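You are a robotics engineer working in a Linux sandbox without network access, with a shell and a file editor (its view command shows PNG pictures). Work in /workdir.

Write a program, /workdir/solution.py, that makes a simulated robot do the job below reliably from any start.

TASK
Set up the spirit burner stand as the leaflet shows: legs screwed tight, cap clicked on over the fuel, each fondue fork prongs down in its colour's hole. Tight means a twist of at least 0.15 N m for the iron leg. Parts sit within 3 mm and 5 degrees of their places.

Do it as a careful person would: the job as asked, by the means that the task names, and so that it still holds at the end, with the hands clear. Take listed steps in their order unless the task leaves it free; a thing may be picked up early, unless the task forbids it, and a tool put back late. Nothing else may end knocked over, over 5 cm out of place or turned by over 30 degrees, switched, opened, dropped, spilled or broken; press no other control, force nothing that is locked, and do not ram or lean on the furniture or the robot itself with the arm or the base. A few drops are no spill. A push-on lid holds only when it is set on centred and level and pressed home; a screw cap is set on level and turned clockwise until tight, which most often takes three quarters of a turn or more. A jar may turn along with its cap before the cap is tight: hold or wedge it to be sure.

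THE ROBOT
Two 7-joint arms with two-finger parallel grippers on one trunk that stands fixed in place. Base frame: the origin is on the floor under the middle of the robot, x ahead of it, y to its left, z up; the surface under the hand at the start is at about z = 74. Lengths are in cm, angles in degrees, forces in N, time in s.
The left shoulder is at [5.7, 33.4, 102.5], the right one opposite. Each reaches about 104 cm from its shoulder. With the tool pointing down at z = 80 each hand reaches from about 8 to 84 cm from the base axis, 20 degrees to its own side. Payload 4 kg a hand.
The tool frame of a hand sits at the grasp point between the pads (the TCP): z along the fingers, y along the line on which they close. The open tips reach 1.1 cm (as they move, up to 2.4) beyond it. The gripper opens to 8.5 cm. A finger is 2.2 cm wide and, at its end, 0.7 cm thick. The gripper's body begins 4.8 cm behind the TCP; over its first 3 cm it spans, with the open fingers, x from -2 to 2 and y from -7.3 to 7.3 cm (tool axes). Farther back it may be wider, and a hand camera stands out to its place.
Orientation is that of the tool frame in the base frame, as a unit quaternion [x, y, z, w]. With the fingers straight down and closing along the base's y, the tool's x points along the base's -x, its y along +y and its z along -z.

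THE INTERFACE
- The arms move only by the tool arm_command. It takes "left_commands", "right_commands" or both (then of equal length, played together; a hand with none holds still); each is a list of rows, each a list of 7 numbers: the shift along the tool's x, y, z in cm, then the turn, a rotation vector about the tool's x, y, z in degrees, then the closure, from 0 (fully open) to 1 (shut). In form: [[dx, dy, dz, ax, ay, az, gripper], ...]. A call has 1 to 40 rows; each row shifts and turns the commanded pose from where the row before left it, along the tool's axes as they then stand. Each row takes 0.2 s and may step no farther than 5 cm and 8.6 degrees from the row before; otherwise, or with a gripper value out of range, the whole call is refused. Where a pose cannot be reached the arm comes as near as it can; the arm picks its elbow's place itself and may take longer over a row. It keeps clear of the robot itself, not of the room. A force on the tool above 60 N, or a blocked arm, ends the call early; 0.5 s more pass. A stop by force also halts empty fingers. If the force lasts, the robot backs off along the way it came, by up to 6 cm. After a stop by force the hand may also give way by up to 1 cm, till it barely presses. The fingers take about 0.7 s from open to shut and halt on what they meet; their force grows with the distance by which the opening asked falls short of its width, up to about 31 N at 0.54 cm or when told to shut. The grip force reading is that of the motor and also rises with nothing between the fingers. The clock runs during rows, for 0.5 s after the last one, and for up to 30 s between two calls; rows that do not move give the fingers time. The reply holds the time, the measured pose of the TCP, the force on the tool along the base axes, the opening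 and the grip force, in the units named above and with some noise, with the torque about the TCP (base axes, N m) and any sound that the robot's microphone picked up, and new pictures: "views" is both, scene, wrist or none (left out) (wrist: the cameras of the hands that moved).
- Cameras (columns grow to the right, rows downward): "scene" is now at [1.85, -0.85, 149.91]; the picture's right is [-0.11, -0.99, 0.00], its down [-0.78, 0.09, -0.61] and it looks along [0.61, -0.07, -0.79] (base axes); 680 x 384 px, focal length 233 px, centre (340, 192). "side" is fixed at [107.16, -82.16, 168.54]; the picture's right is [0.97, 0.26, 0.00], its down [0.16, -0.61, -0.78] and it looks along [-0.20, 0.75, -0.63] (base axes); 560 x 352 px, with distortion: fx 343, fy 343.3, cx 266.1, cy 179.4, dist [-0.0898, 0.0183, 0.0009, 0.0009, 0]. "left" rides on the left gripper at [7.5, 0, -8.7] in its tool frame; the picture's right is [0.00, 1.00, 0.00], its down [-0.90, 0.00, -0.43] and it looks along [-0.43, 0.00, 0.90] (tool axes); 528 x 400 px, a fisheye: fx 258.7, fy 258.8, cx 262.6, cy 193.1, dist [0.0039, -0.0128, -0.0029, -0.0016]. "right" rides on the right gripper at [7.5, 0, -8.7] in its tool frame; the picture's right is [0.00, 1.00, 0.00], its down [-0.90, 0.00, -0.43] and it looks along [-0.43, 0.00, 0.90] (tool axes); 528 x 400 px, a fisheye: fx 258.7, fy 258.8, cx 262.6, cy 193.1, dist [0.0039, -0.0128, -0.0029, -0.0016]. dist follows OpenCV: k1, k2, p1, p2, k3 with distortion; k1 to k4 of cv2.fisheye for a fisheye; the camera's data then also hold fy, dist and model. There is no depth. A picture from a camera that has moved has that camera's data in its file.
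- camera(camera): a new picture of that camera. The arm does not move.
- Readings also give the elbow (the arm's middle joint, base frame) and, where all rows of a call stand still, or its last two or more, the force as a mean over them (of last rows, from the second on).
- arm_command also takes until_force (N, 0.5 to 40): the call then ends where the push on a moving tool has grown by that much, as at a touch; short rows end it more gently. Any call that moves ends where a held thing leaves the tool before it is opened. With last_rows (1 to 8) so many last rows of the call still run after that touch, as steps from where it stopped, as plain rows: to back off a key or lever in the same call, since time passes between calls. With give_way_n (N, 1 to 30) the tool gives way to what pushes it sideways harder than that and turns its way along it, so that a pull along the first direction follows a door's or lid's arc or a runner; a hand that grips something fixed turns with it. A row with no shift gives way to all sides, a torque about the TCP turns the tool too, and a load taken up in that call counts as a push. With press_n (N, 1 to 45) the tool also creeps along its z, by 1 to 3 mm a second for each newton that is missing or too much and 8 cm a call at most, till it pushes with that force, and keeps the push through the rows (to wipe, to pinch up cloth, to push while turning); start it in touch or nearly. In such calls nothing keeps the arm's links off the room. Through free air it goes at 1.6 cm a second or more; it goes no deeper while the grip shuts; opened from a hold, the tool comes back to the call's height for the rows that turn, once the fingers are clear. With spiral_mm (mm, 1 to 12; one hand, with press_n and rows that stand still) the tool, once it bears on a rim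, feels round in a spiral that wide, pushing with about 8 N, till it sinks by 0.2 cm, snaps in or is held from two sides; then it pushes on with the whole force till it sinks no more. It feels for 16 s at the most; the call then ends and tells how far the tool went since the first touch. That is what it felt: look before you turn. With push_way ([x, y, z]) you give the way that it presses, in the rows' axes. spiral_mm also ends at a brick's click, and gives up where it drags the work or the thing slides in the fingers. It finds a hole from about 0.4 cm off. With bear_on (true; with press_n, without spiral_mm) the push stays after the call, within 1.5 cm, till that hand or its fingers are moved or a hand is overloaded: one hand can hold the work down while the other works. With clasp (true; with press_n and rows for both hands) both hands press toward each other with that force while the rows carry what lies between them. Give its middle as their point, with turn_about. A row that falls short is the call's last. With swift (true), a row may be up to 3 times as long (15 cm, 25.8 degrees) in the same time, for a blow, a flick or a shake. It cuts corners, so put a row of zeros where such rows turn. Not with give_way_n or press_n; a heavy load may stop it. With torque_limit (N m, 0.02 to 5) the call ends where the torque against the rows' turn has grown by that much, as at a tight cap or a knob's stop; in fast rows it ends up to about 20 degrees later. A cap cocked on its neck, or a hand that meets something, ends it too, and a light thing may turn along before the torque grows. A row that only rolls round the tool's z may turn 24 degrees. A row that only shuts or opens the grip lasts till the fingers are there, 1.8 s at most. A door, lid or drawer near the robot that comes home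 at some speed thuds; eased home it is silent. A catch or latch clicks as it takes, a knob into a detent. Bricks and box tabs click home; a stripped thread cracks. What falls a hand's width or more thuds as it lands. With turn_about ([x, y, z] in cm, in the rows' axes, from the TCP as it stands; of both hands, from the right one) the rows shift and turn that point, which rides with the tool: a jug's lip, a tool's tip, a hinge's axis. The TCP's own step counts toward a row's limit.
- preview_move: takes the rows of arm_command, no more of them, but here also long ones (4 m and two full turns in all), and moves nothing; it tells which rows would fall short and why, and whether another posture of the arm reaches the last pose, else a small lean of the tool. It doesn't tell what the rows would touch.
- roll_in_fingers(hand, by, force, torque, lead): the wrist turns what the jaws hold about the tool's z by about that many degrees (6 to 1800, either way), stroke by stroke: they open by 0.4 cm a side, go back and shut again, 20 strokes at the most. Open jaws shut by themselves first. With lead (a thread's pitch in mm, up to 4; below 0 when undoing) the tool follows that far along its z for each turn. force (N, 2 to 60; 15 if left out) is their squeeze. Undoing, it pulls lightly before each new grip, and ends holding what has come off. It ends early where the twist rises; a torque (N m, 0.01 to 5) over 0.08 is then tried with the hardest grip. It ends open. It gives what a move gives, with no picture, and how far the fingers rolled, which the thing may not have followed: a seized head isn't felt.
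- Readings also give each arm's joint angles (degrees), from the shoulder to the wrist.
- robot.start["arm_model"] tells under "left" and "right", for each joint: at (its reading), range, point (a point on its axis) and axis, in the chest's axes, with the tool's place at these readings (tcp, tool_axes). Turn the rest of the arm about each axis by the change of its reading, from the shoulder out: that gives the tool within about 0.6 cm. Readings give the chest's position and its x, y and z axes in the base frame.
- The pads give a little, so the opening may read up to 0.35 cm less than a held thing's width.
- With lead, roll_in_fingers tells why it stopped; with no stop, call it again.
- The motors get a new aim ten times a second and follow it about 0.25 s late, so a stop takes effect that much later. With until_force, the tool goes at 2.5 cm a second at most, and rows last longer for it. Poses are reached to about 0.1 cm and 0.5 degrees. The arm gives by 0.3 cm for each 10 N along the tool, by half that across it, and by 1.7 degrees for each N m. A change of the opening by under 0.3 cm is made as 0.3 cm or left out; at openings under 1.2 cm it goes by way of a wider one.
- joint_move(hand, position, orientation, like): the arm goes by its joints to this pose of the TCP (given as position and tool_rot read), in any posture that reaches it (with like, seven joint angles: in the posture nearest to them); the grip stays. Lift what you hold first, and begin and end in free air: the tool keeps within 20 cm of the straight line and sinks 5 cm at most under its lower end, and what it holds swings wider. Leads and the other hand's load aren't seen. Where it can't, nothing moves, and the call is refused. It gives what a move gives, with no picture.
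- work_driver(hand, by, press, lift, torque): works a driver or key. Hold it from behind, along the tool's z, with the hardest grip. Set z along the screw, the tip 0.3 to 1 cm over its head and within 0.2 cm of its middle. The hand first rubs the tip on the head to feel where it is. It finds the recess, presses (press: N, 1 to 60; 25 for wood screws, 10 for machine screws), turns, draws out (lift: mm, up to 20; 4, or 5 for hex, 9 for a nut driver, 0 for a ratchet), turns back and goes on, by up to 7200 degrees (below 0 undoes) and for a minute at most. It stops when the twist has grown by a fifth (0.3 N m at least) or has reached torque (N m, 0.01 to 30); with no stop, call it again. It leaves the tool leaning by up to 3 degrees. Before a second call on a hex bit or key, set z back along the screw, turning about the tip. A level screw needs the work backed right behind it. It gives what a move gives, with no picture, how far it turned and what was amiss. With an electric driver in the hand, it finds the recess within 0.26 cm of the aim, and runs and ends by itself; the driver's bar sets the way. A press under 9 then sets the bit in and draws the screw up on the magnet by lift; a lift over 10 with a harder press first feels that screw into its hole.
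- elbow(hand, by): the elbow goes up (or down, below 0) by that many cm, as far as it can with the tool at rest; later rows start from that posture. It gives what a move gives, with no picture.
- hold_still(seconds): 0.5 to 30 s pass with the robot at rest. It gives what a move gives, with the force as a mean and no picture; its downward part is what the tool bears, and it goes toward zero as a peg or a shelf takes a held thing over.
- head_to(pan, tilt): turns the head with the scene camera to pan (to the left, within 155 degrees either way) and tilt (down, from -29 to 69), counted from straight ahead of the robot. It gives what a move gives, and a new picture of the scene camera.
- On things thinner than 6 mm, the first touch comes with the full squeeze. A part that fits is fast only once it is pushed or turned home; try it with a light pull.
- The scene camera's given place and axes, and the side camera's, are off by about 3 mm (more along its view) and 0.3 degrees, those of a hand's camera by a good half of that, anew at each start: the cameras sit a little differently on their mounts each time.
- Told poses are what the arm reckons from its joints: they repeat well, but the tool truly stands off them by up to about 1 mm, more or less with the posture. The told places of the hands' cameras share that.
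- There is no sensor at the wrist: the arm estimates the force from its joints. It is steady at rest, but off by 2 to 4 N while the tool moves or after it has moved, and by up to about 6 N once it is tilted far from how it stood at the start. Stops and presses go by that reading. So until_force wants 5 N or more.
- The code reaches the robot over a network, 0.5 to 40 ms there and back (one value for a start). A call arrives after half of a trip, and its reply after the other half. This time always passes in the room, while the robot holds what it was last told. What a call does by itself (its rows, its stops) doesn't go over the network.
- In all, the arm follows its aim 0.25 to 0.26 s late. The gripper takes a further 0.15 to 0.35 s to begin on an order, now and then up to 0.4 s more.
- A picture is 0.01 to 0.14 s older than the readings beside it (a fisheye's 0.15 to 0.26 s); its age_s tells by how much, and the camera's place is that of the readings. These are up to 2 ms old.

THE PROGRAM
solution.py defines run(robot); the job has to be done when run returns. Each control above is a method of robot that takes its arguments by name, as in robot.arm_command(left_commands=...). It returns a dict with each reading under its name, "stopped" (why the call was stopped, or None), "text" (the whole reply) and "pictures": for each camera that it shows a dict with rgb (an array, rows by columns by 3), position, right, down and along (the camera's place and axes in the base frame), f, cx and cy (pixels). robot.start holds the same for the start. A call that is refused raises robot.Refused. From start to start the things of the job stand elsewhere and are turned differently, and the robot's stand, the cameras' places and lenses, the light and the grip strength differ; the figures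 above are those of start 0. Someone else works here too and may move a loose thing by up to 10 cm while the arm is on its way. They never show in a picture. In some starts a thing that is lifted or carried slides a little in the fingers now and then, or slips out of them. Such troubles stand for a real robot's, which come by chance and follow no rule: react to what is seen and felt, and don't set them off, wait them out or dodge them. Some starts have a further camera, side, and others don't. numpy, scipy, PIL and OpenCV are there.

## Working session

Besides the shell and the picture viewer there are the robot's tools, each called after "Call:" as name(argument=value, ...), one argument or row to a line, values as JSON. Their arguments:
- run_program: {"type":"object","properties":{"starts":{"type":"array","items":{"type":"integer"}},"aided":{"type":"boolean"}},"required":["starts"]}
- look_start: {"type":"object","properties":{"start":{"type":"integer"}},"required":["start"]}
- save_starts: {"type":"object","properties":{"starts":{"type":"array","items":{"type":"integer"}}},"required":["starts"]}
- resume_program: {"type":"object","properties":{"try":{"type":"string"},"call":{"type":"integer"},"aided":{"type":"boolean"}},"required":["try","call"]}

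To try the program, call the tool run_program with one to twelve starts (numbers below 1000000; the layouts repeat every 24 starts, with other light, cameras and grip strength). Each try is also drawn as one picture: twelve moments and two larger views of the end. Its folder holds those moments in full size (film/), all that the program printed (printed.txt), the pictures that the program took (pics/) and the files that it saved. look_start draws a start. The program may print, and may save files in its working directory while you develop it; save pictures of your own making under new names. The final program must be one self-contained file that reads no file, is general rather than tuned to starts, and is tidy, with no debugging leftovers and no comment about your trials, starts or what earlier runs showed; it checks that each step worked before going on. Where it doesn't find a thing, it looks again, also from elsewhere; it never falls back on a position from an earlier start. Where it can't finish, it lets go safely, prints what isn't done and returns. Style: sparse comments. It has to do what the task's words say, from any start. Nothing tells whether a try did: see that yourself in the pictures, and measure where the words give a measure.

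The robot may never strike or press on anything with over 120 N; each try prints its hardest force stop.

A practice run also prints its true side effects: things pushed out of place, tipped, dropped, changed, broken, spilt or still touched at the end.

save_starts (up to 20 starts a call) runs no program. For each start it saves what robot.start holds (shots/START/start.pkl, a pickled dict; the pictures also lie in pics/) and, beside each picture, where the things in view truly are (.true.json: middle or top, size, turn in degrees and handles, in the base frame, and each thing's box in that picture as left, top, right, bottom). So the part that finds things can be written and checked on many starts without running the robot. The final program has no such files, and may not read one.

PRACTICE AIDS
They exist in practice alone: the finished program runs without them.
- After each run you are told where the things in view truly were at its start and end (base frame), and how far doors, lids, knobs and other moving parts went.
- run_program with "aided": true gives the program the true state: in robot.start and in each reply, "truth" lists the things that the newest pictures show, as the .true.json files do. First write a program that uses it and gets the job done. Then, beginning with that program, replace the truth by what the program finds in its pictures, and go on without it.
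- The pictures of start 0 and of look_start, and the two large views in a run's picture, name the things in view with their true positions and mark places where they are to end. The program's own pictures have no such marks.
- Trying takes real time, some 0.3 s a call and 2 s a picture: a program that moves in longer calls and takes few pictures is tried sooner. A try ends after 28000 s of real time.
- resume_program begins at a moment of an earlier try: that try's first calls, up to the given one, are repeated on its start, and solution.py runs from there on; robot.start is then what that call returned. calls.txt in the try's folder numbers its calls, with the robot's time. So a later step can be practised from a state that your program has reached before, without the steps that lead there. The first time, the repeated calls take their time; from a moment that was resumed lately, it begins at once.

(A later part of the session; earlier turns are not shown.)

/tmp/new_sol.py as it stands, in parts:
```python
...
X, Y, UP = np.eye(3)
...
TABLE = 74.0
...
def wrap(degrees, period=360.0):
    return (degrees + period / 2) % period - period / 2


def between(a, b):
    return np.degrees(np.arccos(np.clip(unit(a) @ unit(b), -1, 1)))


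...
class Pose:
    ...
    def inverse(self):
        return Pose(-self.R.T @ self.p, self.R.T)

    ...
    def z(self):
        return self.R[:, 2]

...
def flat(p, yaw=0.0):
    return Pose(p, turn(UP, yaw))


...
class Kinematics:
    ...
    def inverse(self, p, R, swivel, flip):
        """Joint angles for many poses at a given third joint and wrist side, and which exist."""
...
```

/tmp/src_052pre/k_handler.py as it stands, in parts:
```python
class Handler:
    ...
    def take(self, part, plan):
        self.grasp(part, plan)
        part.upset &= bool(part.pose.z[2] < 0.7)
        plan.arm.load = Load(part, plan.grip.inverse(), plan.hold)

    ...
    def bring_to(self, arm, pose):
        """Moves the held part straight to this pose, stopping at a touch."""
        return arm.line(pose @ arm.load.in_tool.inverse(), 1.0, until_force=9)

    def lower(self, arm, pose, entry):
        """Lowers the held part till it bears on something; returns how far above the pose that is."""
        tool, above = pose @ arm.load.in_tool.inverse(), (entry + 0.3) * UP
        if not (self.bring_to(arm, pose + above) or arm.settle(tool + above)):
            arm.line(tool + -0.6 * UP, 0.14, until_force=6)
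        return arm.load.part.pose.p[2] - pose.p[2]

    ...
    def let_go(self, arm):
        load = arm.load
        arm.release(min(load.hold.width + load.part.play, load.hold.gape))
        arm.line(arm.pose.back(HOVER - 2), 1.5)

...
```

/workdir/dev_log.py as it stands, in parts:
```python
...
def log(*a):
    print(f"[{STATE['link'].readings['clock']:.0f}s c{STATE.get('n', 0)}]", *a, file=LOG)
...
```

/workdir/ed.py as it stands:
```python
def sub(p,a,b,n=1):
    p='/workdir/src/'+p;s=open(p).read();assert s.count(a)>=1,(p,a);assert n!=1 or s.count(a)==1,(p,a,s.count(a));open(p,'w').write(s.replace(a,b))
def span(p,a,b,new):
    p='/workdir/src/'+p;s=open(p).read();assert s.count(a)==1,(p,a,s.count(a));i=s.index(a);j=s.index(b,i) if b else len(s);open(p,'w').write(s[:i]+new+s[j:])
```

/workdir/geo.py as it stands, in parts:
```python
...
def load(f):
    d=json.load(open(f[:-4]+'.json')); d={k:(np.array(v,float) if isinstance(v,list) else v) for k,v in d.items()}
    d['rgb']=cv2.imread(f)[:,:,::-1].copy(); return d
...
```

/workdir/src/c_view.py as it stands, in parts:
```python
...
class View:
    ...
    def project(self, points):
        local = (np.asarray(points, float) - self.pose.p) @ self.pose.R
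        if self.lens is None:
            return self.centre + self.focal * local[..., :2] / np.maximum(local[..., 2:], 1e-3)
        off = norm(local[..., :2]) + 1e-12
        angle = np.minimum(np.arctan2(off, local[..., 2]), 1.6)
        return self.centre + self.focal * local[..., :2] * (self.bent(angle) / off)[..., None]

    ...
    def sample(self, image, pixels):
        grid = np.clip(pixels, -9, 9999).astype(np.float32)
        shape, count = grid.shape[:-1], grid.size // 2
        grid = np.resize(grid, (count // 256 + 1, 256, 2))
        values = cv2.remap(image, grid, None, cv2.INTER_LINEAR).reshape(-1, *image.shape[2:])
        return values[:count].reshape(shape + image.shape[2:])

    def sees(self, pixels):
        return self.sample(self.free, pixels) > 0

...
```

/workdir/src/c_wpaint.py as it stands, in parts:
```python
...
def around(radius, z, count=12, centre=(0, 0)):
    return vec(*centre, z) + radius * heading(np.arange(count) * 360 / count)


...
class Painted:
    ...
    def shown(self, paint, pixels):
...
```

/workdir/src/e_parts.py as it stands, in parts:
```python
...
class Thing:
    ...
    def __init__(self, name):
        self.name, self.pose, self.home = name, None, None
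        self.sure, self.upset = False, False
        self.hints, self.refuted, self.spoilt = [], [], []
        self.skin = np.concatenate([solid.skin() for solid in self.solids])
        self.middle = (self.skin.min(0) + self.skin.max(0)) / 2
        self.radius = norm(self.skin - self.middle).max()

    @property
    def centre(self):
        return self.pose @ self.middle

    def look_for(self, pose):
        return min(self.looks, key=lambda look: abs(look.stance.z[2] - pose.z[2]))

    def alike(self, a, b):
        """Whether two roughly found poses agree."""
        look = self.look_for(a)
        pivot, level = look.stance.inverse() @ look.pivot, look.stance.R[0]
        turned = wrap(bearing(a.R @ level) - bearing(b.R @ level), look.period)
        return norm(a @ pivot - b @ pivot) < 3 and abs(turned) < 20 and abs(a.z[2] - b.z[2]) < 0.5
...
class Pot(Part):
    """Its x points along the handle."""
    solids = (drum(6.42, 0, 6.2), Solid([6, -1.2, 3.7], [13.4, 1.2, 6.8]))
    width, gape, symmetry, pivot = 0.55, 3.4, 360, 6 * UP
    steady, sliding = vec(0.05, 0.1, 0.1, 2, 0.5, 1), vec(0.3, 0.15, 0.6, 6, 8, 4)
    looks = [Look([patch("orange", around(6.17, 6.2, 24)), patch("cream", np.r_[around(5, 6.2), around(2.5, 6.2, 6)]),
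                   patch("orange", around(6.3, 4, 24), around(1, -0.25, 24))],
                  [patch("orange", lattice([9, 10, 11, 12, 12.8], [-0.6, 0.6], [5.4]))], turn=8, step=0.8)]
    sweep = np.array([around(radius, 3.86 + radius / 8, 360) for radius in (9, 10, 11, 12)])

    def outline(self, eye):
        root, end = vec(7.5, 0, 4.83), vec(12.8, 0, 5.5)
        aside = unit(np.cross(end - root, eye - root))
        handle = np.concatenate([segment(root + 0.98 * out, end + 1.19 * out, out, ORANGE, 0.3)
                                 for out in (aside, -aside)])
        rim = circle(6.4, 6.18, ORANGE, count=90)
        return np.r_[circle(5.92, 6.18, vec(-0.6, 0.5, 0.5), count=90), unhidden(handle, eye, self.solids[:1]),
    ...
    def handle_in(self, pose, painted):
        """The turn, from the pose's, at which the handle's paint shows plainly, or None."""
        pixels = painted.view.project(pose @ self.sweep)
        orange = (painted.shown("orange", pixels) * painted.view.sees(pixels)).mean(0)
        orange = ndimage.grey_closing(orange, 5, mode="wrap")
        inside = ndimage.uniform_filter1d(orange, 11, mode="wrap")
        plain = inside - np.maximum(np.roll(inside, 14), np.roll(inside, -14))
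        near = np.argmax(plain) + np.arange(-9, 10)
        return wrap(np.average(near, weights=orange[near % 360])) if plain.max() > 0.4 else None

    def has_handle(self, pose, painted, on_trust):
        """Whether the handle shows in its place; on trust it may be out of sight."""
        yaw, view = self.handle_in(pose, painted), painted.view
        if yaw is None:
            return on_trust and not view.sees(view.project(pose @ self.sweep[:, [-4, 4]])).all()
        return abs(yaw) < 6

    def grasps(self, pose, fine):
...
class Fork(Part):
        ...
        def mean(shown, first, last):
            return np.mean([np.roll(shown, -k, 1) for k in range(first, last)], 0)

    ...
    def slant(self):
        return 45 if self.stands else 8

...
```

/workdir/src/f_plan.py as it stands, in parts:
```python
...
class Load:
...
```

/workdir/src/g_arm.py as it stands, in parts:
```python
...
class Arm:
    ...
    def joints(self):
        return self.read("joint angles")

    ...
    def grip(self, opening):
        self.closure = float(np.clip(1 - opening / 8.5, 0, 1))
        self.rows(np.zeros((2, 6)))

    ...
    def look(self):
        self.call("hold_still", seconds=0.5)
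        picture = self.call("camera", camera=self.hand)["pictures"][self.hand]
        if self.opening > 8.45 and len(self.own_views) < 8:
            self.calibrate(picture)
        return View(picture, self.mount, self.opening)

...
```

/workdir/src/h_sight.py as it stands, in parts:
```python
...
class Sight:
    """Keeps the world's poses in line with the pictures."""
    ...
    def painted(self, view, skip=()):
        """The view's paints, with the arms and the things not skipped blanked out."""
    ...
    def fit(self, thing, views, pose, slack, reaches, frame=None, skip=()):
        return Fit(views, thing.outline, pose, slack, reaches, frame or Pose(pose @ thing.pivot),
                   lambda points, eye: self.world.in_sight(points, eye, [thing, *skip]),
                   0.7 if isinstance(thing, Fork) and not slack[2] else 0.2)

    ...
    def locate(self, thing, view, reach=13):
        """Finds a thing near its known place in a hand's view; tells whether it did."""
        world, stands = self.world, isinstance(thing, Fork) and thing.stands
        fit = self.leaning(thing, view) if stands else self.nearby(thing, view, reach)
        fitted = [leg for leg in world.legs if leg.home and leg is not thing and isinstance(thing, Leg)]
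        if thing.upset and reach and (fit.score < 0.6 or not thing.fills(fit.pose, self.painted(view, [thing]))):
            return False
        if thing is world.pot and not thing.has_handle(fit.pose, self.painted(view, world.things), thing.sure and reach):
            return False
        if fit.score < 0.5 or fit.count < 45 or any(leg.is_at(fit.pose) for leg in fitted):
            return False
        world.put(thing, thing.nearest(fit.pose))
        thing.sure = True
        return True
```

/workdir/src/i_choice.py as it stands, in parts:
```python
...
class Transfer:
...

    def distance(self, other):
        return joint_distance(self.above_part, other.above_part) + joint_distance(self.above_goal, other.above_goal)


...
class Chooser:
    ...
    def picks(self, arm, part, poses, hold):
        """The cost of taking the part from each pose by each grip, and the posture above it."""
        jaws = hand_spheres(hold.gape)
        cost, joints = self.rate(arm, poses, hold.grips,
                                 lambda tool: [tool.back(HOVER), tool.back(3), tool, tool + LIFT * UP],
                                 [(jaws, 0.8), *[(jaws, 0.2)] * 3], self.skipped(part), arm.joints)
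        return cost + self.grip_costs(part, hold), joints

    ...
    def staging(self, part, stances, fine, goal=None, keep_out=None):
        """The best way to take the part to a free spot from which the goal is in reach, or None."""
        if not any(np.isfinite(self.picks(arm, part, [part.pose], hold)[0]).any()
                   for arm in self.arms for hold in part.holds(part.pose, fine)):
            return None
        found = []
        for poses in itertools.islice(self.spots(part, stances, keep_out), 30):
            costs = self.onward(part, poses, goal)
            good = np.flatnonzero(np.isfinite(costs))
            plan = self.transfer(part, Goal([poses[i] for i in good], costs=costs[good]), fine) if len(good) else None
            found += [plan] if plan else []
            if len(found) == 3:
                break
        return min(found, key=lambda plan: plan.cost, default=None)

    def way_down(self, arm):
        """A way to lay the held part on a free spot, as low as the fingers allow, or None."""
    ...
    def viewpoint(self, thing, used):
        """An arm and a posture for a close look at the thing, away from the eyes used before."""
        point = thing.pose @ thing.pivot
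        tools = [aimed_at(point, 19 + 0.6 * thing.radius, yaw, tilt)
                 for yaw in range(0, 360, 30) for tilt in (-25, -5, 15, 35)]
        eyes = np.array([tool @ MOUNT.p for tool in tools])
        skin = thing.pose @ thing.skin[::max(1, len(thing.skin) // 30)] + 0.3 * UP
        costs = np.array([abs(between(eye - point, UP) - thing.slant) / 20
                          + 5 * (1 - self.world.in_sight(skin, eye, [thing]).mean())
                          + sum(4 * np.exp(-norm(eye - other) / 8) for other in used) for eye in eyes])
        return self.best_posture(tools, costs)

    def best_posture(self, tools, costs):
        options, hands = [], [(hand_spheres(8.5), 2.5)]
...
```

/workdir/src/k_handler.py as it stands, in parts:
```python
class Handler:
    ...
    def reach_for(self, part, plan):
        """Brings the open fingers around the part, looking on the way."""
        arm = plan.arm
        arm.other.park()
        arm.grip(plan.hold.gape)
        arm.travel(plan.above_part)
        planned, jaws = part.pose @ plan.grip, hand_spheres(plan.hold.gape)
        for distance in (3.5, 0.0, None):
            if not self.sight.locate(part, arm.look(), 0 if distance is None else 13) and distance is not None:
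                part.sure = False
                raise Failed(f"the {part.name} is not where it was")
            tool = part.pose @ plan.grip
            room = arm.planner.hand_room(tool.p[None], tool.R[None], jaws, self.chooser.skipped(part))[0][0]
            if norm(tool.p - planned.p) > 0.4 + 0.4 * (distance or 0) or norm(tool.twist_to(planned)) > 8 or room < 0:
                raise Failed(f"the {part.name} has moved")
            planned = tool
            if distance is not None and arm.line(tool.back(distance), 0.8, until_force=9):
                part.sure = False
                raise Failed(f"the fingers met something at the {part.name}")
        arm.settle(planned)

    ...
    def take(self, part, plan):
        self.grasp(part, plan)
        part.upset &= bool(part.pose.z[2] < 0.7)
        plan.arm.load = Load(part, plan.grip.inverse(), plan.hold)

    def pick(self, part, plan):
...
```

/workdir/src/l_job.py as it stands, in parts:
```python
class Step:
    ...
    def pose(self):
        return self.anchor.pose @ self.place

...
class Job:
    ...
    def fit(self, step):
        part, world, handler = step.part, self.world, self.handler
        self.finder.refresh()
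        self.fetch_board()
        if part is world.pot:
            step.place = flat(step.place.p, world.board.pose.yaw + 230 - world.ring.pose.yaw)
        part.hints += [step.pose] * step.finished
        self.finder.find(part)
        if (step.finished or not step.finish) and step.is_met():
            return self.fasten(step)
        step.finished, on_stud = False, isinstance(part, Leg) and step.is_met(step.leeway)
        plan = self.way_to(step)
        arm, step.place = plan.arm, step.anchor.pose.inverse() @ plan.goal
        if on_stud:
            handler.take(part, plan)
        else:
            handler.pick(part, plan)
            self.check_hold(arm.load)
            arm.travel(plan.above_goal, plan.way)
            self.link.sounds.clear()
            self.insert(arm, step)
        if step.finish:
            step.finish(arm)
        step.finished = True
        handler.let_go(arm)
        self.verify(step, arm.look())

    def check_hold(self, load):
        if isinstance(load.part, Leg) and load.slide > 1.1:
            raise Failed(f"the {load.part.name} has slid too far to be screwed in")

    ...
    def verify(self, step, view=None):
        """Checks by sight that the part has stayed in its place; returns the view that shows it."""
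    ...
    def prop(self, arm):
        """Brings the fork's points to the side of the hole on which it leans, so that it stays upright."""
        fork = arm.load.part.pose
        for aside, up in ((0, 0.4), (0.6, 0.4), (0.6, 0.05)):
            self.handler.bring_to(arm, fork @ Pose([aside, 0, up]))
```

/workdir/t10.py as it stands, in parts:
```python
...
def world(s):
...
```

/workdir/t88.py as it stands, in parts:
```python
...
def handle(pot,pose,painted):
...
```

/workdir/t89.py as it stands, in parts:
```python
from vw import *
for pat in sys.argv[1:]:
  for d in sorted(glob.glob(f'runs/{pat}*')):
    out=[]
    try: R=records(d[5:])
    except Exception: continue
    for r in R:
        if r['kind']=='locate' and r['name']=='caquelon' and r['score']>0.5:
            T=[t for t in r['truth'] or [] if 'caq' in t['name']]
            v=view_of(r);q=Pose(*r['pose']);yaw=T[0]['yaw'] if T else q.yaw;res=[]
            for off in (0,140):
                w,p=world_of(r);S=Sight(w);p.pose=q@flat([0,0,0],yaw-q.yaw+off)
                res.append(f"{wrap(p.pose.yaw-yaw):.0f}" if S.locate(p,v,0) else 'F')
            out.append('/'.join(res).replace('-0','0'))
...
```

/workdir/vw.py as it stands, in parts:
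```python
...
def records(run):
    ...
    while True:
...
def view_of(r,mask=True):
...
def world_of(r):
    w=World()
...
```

View /workdir/v/a.png

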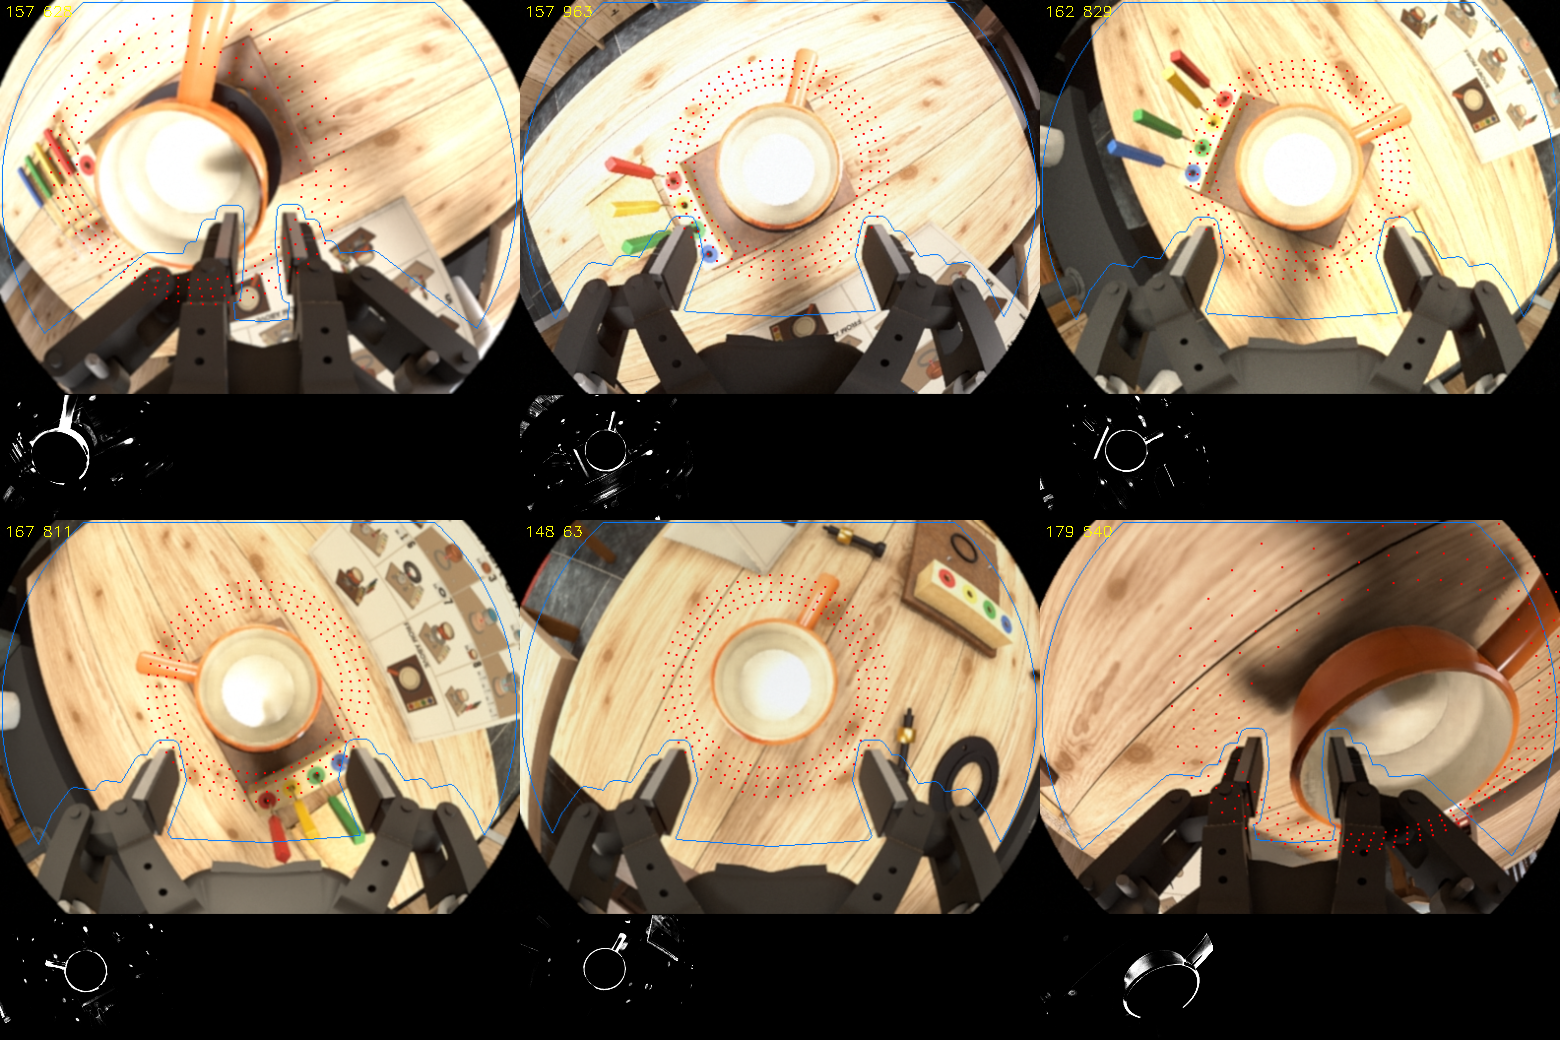

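```bash
cd /workdir && cat > t91.py <<'E'
from vw import *
RAD=np.arange(7.5,12.6,0.5)
if not os.path.exists('/tmp/potpolar.pkl'):
    D=[]
    for pat in ('052','051','047','037','030','028','027'):
      for d in sorted(glob.glob(f'runs/{pat}*')):
        try: R=records(d[5:])
        except Exception: continue
        for r in R:
            if r['kind']=='locate' and r['name']=='caquelon' and r['score']>0.55:
                T=[t for t in r['truth'] or [] if 'caq' in t['name']]
                v=view_of(r);q=Pose(*r['pose']);yaw=T[0]['yaw'] if T else q.yaw-(6.5 if d.endswith('051_start158') else 0)
                w,p=world_of(r);S=Sight(w);p.pose=q=q@flat([0,0,0],yaw-q.yaw);P=S.painted(v,w.things)
                px=v.project(q@np.array([around(x,3.86+x/8,360) for x in RAD]))
                D.append((d[5:8]+d[-4:]+':'+str(r['n']),P.shown('orange',px),v.sees(px),v.sample(v.rgb,px)))
    pickle.dump(D,open('/tmp/potpolar.pkl','wb'))
D=pickle.load(open('/tmp/potpolar.pkl','rb'))
def paint(o,seen,rgb,lo,hi,close,win,gap):
    k=(RAD>=lo)&(RAD<=hi)
    orange=ndimage.grey_closing(o*seen,(1,close),mode='wrap')[k].mean(0)
    inside=ndimage.uniform_filter1d(orange,win,mode='wrap')
    return inside-np.maximum(np.roll(inside,gap),np.roll(inside,-gap))
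def tone(o,seen,rgb,lo,hi,close,win,gap):
    k=(RAD>=lo)&(RAD<=hi); l=np.log(rgb+10); t=(l[...,0]-l[...,2])
    t=ndimage.grey_closing(t,(1,close),mode='wrap')
    inside=ndimage.uniform_filter1d(t,win,axis=1,mode='wrap')
    return (np.tanh(4*(inside-np.maximum(np.roll(inside,gap,1),np.roll(inside,-gap,1))))*seen)[k].mean(0)
far=np.abs(wrap(np.arange(360)))>20
for f,args in ((paint,(9,12,5,11,14)),(paint,(8,11,9,11,15)),(paint,(8,12,9,11,15)),(paint,(7.5,10.5,11,11,16)),(tone,(8,12,9,11,15)),(tone,(8,11,9,9,14))):
    good=[];bad=[];err=[]
    for name,o,seen,rgb in D:
        pl=f(o,seen,rgb,*args); bad.append(pl[far].max())
        if seen[2:-1,[-4,4]].all(): good.append(pl[~far].max());err.append(wrap(np.argmax(pl)))
    print(f.__name__,args,len(good),'good',np.sort(good)[:7].round(2),'bad',np.sort(bad)[-5:].round(2),'err',np.sort(np.abs(err))[-5:])
E
python t91.py
```

```text
paint (9, 12, 5, 11, 14) 346 good [0.3  0.33 0.38 0.39 0.39 0.4  0.4 ] bad [0.3  0.32 0.33 0.34 0.36] err [3. 6. 7. 7. 9.]
paint (8, 11, 9, 11, 15) 346 good [0.3  0.46 0.47 0.47 0.49 0.51 0.52] bad [0.33 0.34 0.36 0.37 0.5 ] err [ 3.  4.  5.  8. 10.]
paint (8, 12, 9, 11, 15) 346 good [0.31 0.45 0.47 0.48 0.5  0.5  0.51] bad [0.27 0.28 0.29 0.3  0.41] err [ 3.  3.  4.  7. 10.]
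paint (7.5, 10.5, 11, 11, 16) 346 good [0.39 0.52 0.54 0.54 0.54 0.57 0.58] bad [0.34 0.35 0.35 0.36 0.4 ] err [ 3.  4.  4.  4. 10.]
tone (8, 12, 9, 11, 15) 346 good [0.46 0.53 0.65 0.69 0.72 0.73 0.77] bad [0.7  0.72 0.75 0.76 0.81] err [ 3.  4.  5.  7. 90.]
tone (8, 11, 9, 9, 14) 346 good [0.45 0.55 0.6  0.6  0.76 0.76 0.79] bad [0.63 0.64 0.65 0.66 0.78] err [ 4.  5.  5.  9. 90.]
```

```bash
cd /workdir && cat > /tmp/e1.py <<'E'
from ed import *
sub('e_parts.py','for radius in (9, 10, 11, 12)]','for radius in (7.5, 8.5, 9.5, 10.5)]')
span('e_parts.py','''        orange = (painted.shown("orange", pixels)''','    def has_handle','''        orange = painted.shown("orange", pixels) * painted.view.sees(pixels)
        orange = ndimage.grey_closing(orange, (1, 11), mode="wrap").mean(0)
        inside = ndimage.uniform_filter1d(orange, 11, mode="wrap")
        plain = inside - np.maximum(np.roll(inside, 16), np.roll(inside, -16))
        near = np.argmax(plain) + np.arange(-10, 11)
        return wrap(np.average(near, weights=orange[near % 360])) if plain.max() > 0.42 else None

''')
sub('e_parts.py','        return abs(yaw) < 6\n','        return abs(yaw) < 8\n')
sub('h_sight.py','''        if thing is world.pot and not thing.has_handle(fit.pose, self.painted(view, world.things), thing.sure and reach):
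''','''        on_trust = thing.sure and reach
        if thing is world.pot and not thing.has_handle(fit.pose, self.painted(view, world.things), on_trust):
''')
sub('i_choice.py','''        return self.best_posture(tools, costs)

    def best_posture''','''        if thing is self.world.pot:
            # The fingers would hide its handle.
            costs += [2 * (between(tool.R[:, 0], thing.pose.R[:, 0]) > 100) for tool in tools]
        return self.best_posture(tools, costs)

    def best_posture''')
# lower carries
sub('i_choice.py','''        return min(found, key=lambda plan: plan.cost, default=None)

    def way_down''','''        return min(found, key=lambda plan: plan.cost + plan.height / 8, default=None)

    def way_down''')
sub('i_choice.py','''    def distance(self, other):''','''    @property
    def height(self):
        return max(self.arm.planner.pose(q).p[2] for q in self.way) - TABLE

    def distance(self, other):''')
# forks
sub('l_job.py','((0, 0.4), (0.6, 0.4), (0.6, 0.05))','((0, 0.4), (0.72, 0.4), (0.72, 0.05))')
sub('l_job.py','''        handler.let_go(arm)
        self.verify(step, arm.look())
''','''        handler.let_go(arm)
        if isinstance(part, Fork):
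            self.straighten(step, plan)
        else:
            self.verify(step, arm.look())
''')
sub('l_job.py','''            self.handler.bring_to(arm, fork @ Pose([aside, 0, up]))
''','''            self.handler.bring_to(arm, fork @ Pose([aside, 0, up]))

    def straighten(self, step, plan):
        """Measures the fork's lean and, while that is too much, takes it by its handle and props it anew."""
        arm, fork, handler = plan.arm, step.part, self.handler
        for last in (False, False, False, True):
            self.verify(step)
            (costs,), (joints,) = self.chooser.picks(arm, fork, [fork.pose], plan.hold)
            if between(fork.pose.z, UP) < 4.3 or np.isinf(costs.min()) or last:
                return
            plan.grip, plan.above_part = plan.hold.grips[np.argmin(costs)], joints[np.argmin(costs)]
            handler.take(fork, plan)
            handler.lower(arm, step.pose, 0.1)
            self.prop(arm)
            handler.let_go(arm)
''')
sub('k_handler.py','''            if not self.sight.locate(part, arm.look(), 0 if distance is None else 13) and distance is not None:
''','''            found = part.home or self.sight.locate(part, arm.look(), 0 if distance is None else 13)
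            if not found and distance is not None:
''')
sub('k_handler.py','''        part.upset &= bool(part.pose.z[2] < 0.7)
        plan.arm.load = Load(part, plan.grip.inverse(), plan.hold)
''','''        part.upset &= bool(part.pose.z[2] < 0.7)
        part.home, plan.arm.load = None, Load(part, plan.grip.inverse(), plan.hold)
''')
sub('k_handler.py','"""Brings the open fingers around the part, looking on the way."""','"""Brings the open fingers around the part, looking on the way if it is loose."""')
sub('e_parts.py','return 45 if self.stands else 8','return 35 if self.stands else 8')
E
PYTHONPATH=. python /tmp/e1.py; awk 'length>120{print FILENAME":"FNR": "$0}' src/*.py; python t89.py 052 051 047 | grep -v "^... ... \(-\?[01]/-\?[01] \?\)*$" | cut -c1-200
```

```text
052 171 0/0 1/1 0/0 0/0 F/F F/F 0/0 F/F F/F F/F F/F 0/0
052 179 0/0 0/0 0/0 -4/0 0/0 0/0
051 157 0/0 0/0 0/0 0/0 0/0 F/F
051 158 -6/-6 -6/-6 -6/-6 -6/-6 -7/-7 -7/-7
051 160 0/0 0/0 0/0 F/F 0/0 0/0
```

```bash
cd /workdir && cat > /tmp/e1.py <<'E'
from ed import *
sub('e_parts.py','''        near = np.argmax(plain) + np.arange(-10, 11)
''','''        plain[:9] += 0.17
        plain[-8:] += 0.17
        near = np.argmax(plain) + np.arange(-10, 11)
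''')
sub('e_parts.py','''        plain[:9] += 0.17
        plain[-8:] += 0.17
''','''        plain[np.arange(-8, 9)] += 0.17
''')
sub('e_parts.py','''at which the handle's paint shows plainly, or None."""''','''at which the handle's paint shows, or None; a small turn is favoured."""''')
E
PYTHONPATH=. python /tmp/e1.py; awk 'length>120{print FILENAME":"FNR": "$0}' src/*.py; python t89.py 052_start171 051_start157 051_start160 051_start158; ./mk.sh; python dry.py 0 24 2>&1 | awk '{n=gsub(/>/,">"); print $1, n, $NF, ($0~/FAIL|fail|no way/)?$0:""}' | tr '\n' ';'; tail -12 dry.py
```

```text
052 171 0/0 1/1 0/0 0/0 0/F F/F 0/0 F/F F/F F/F F/F 0/0
051 157 0/0 0/0 0/0 0/0 0/0 0/F
051 160 0/0 0/0 0/0 F/F 0/0 0/0
051 158 -6/-6 -6/-6 -6/-6 -6/-6 -7/-7 -7/-7
0 5 12s ;1 9 35s ;2 8 35s ;3 3 21s ;4 3 11s ;5 9 32s ;6 10 17s ;7 9 24s ;8 4 18s ;9 8 12s ;10 5 7s ;11 6 9s ;12 9 28s ;13 8 18s ;14 5 8s ;15 3 7s ;16 3 6s ;17 7 12s ;18 5 13s ;19 7 10s ;20 6 41s ;21 5 10s ;22 3 13s ;23 5 11s ;            plan=job.way_to(step)
            step.place=step.anchor.pose.inverse()@plan.goal;step.part.pose=plan.goal;job.fasten(step);trail.append(plan.arm.hand[0])
        except Failed as e:
            bad=f'FAIL {e} at {step.part.centre.round()} dir {bearing(step.part.pose.z):.0f}';break
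    return job,trail,bad,time.process_time()-t0
def one(seed):
    job,trail,bad,t=play(seed,int(os.environ.get('UPTO',12)))
    return f"{seed} {' '.join(trail)} {bad or ''} {t:.0f}s"
if __name__=='__main__':
    from multiprocessing import Pool
    seeds=range(int(sys.argv[1]),int(sys.argv[2])) if len(sys.argv)==3 else list(map(int,sys.argv[2:]))
    for l in Pool(2).imap(one,seeds): print(l,flush=True)
```

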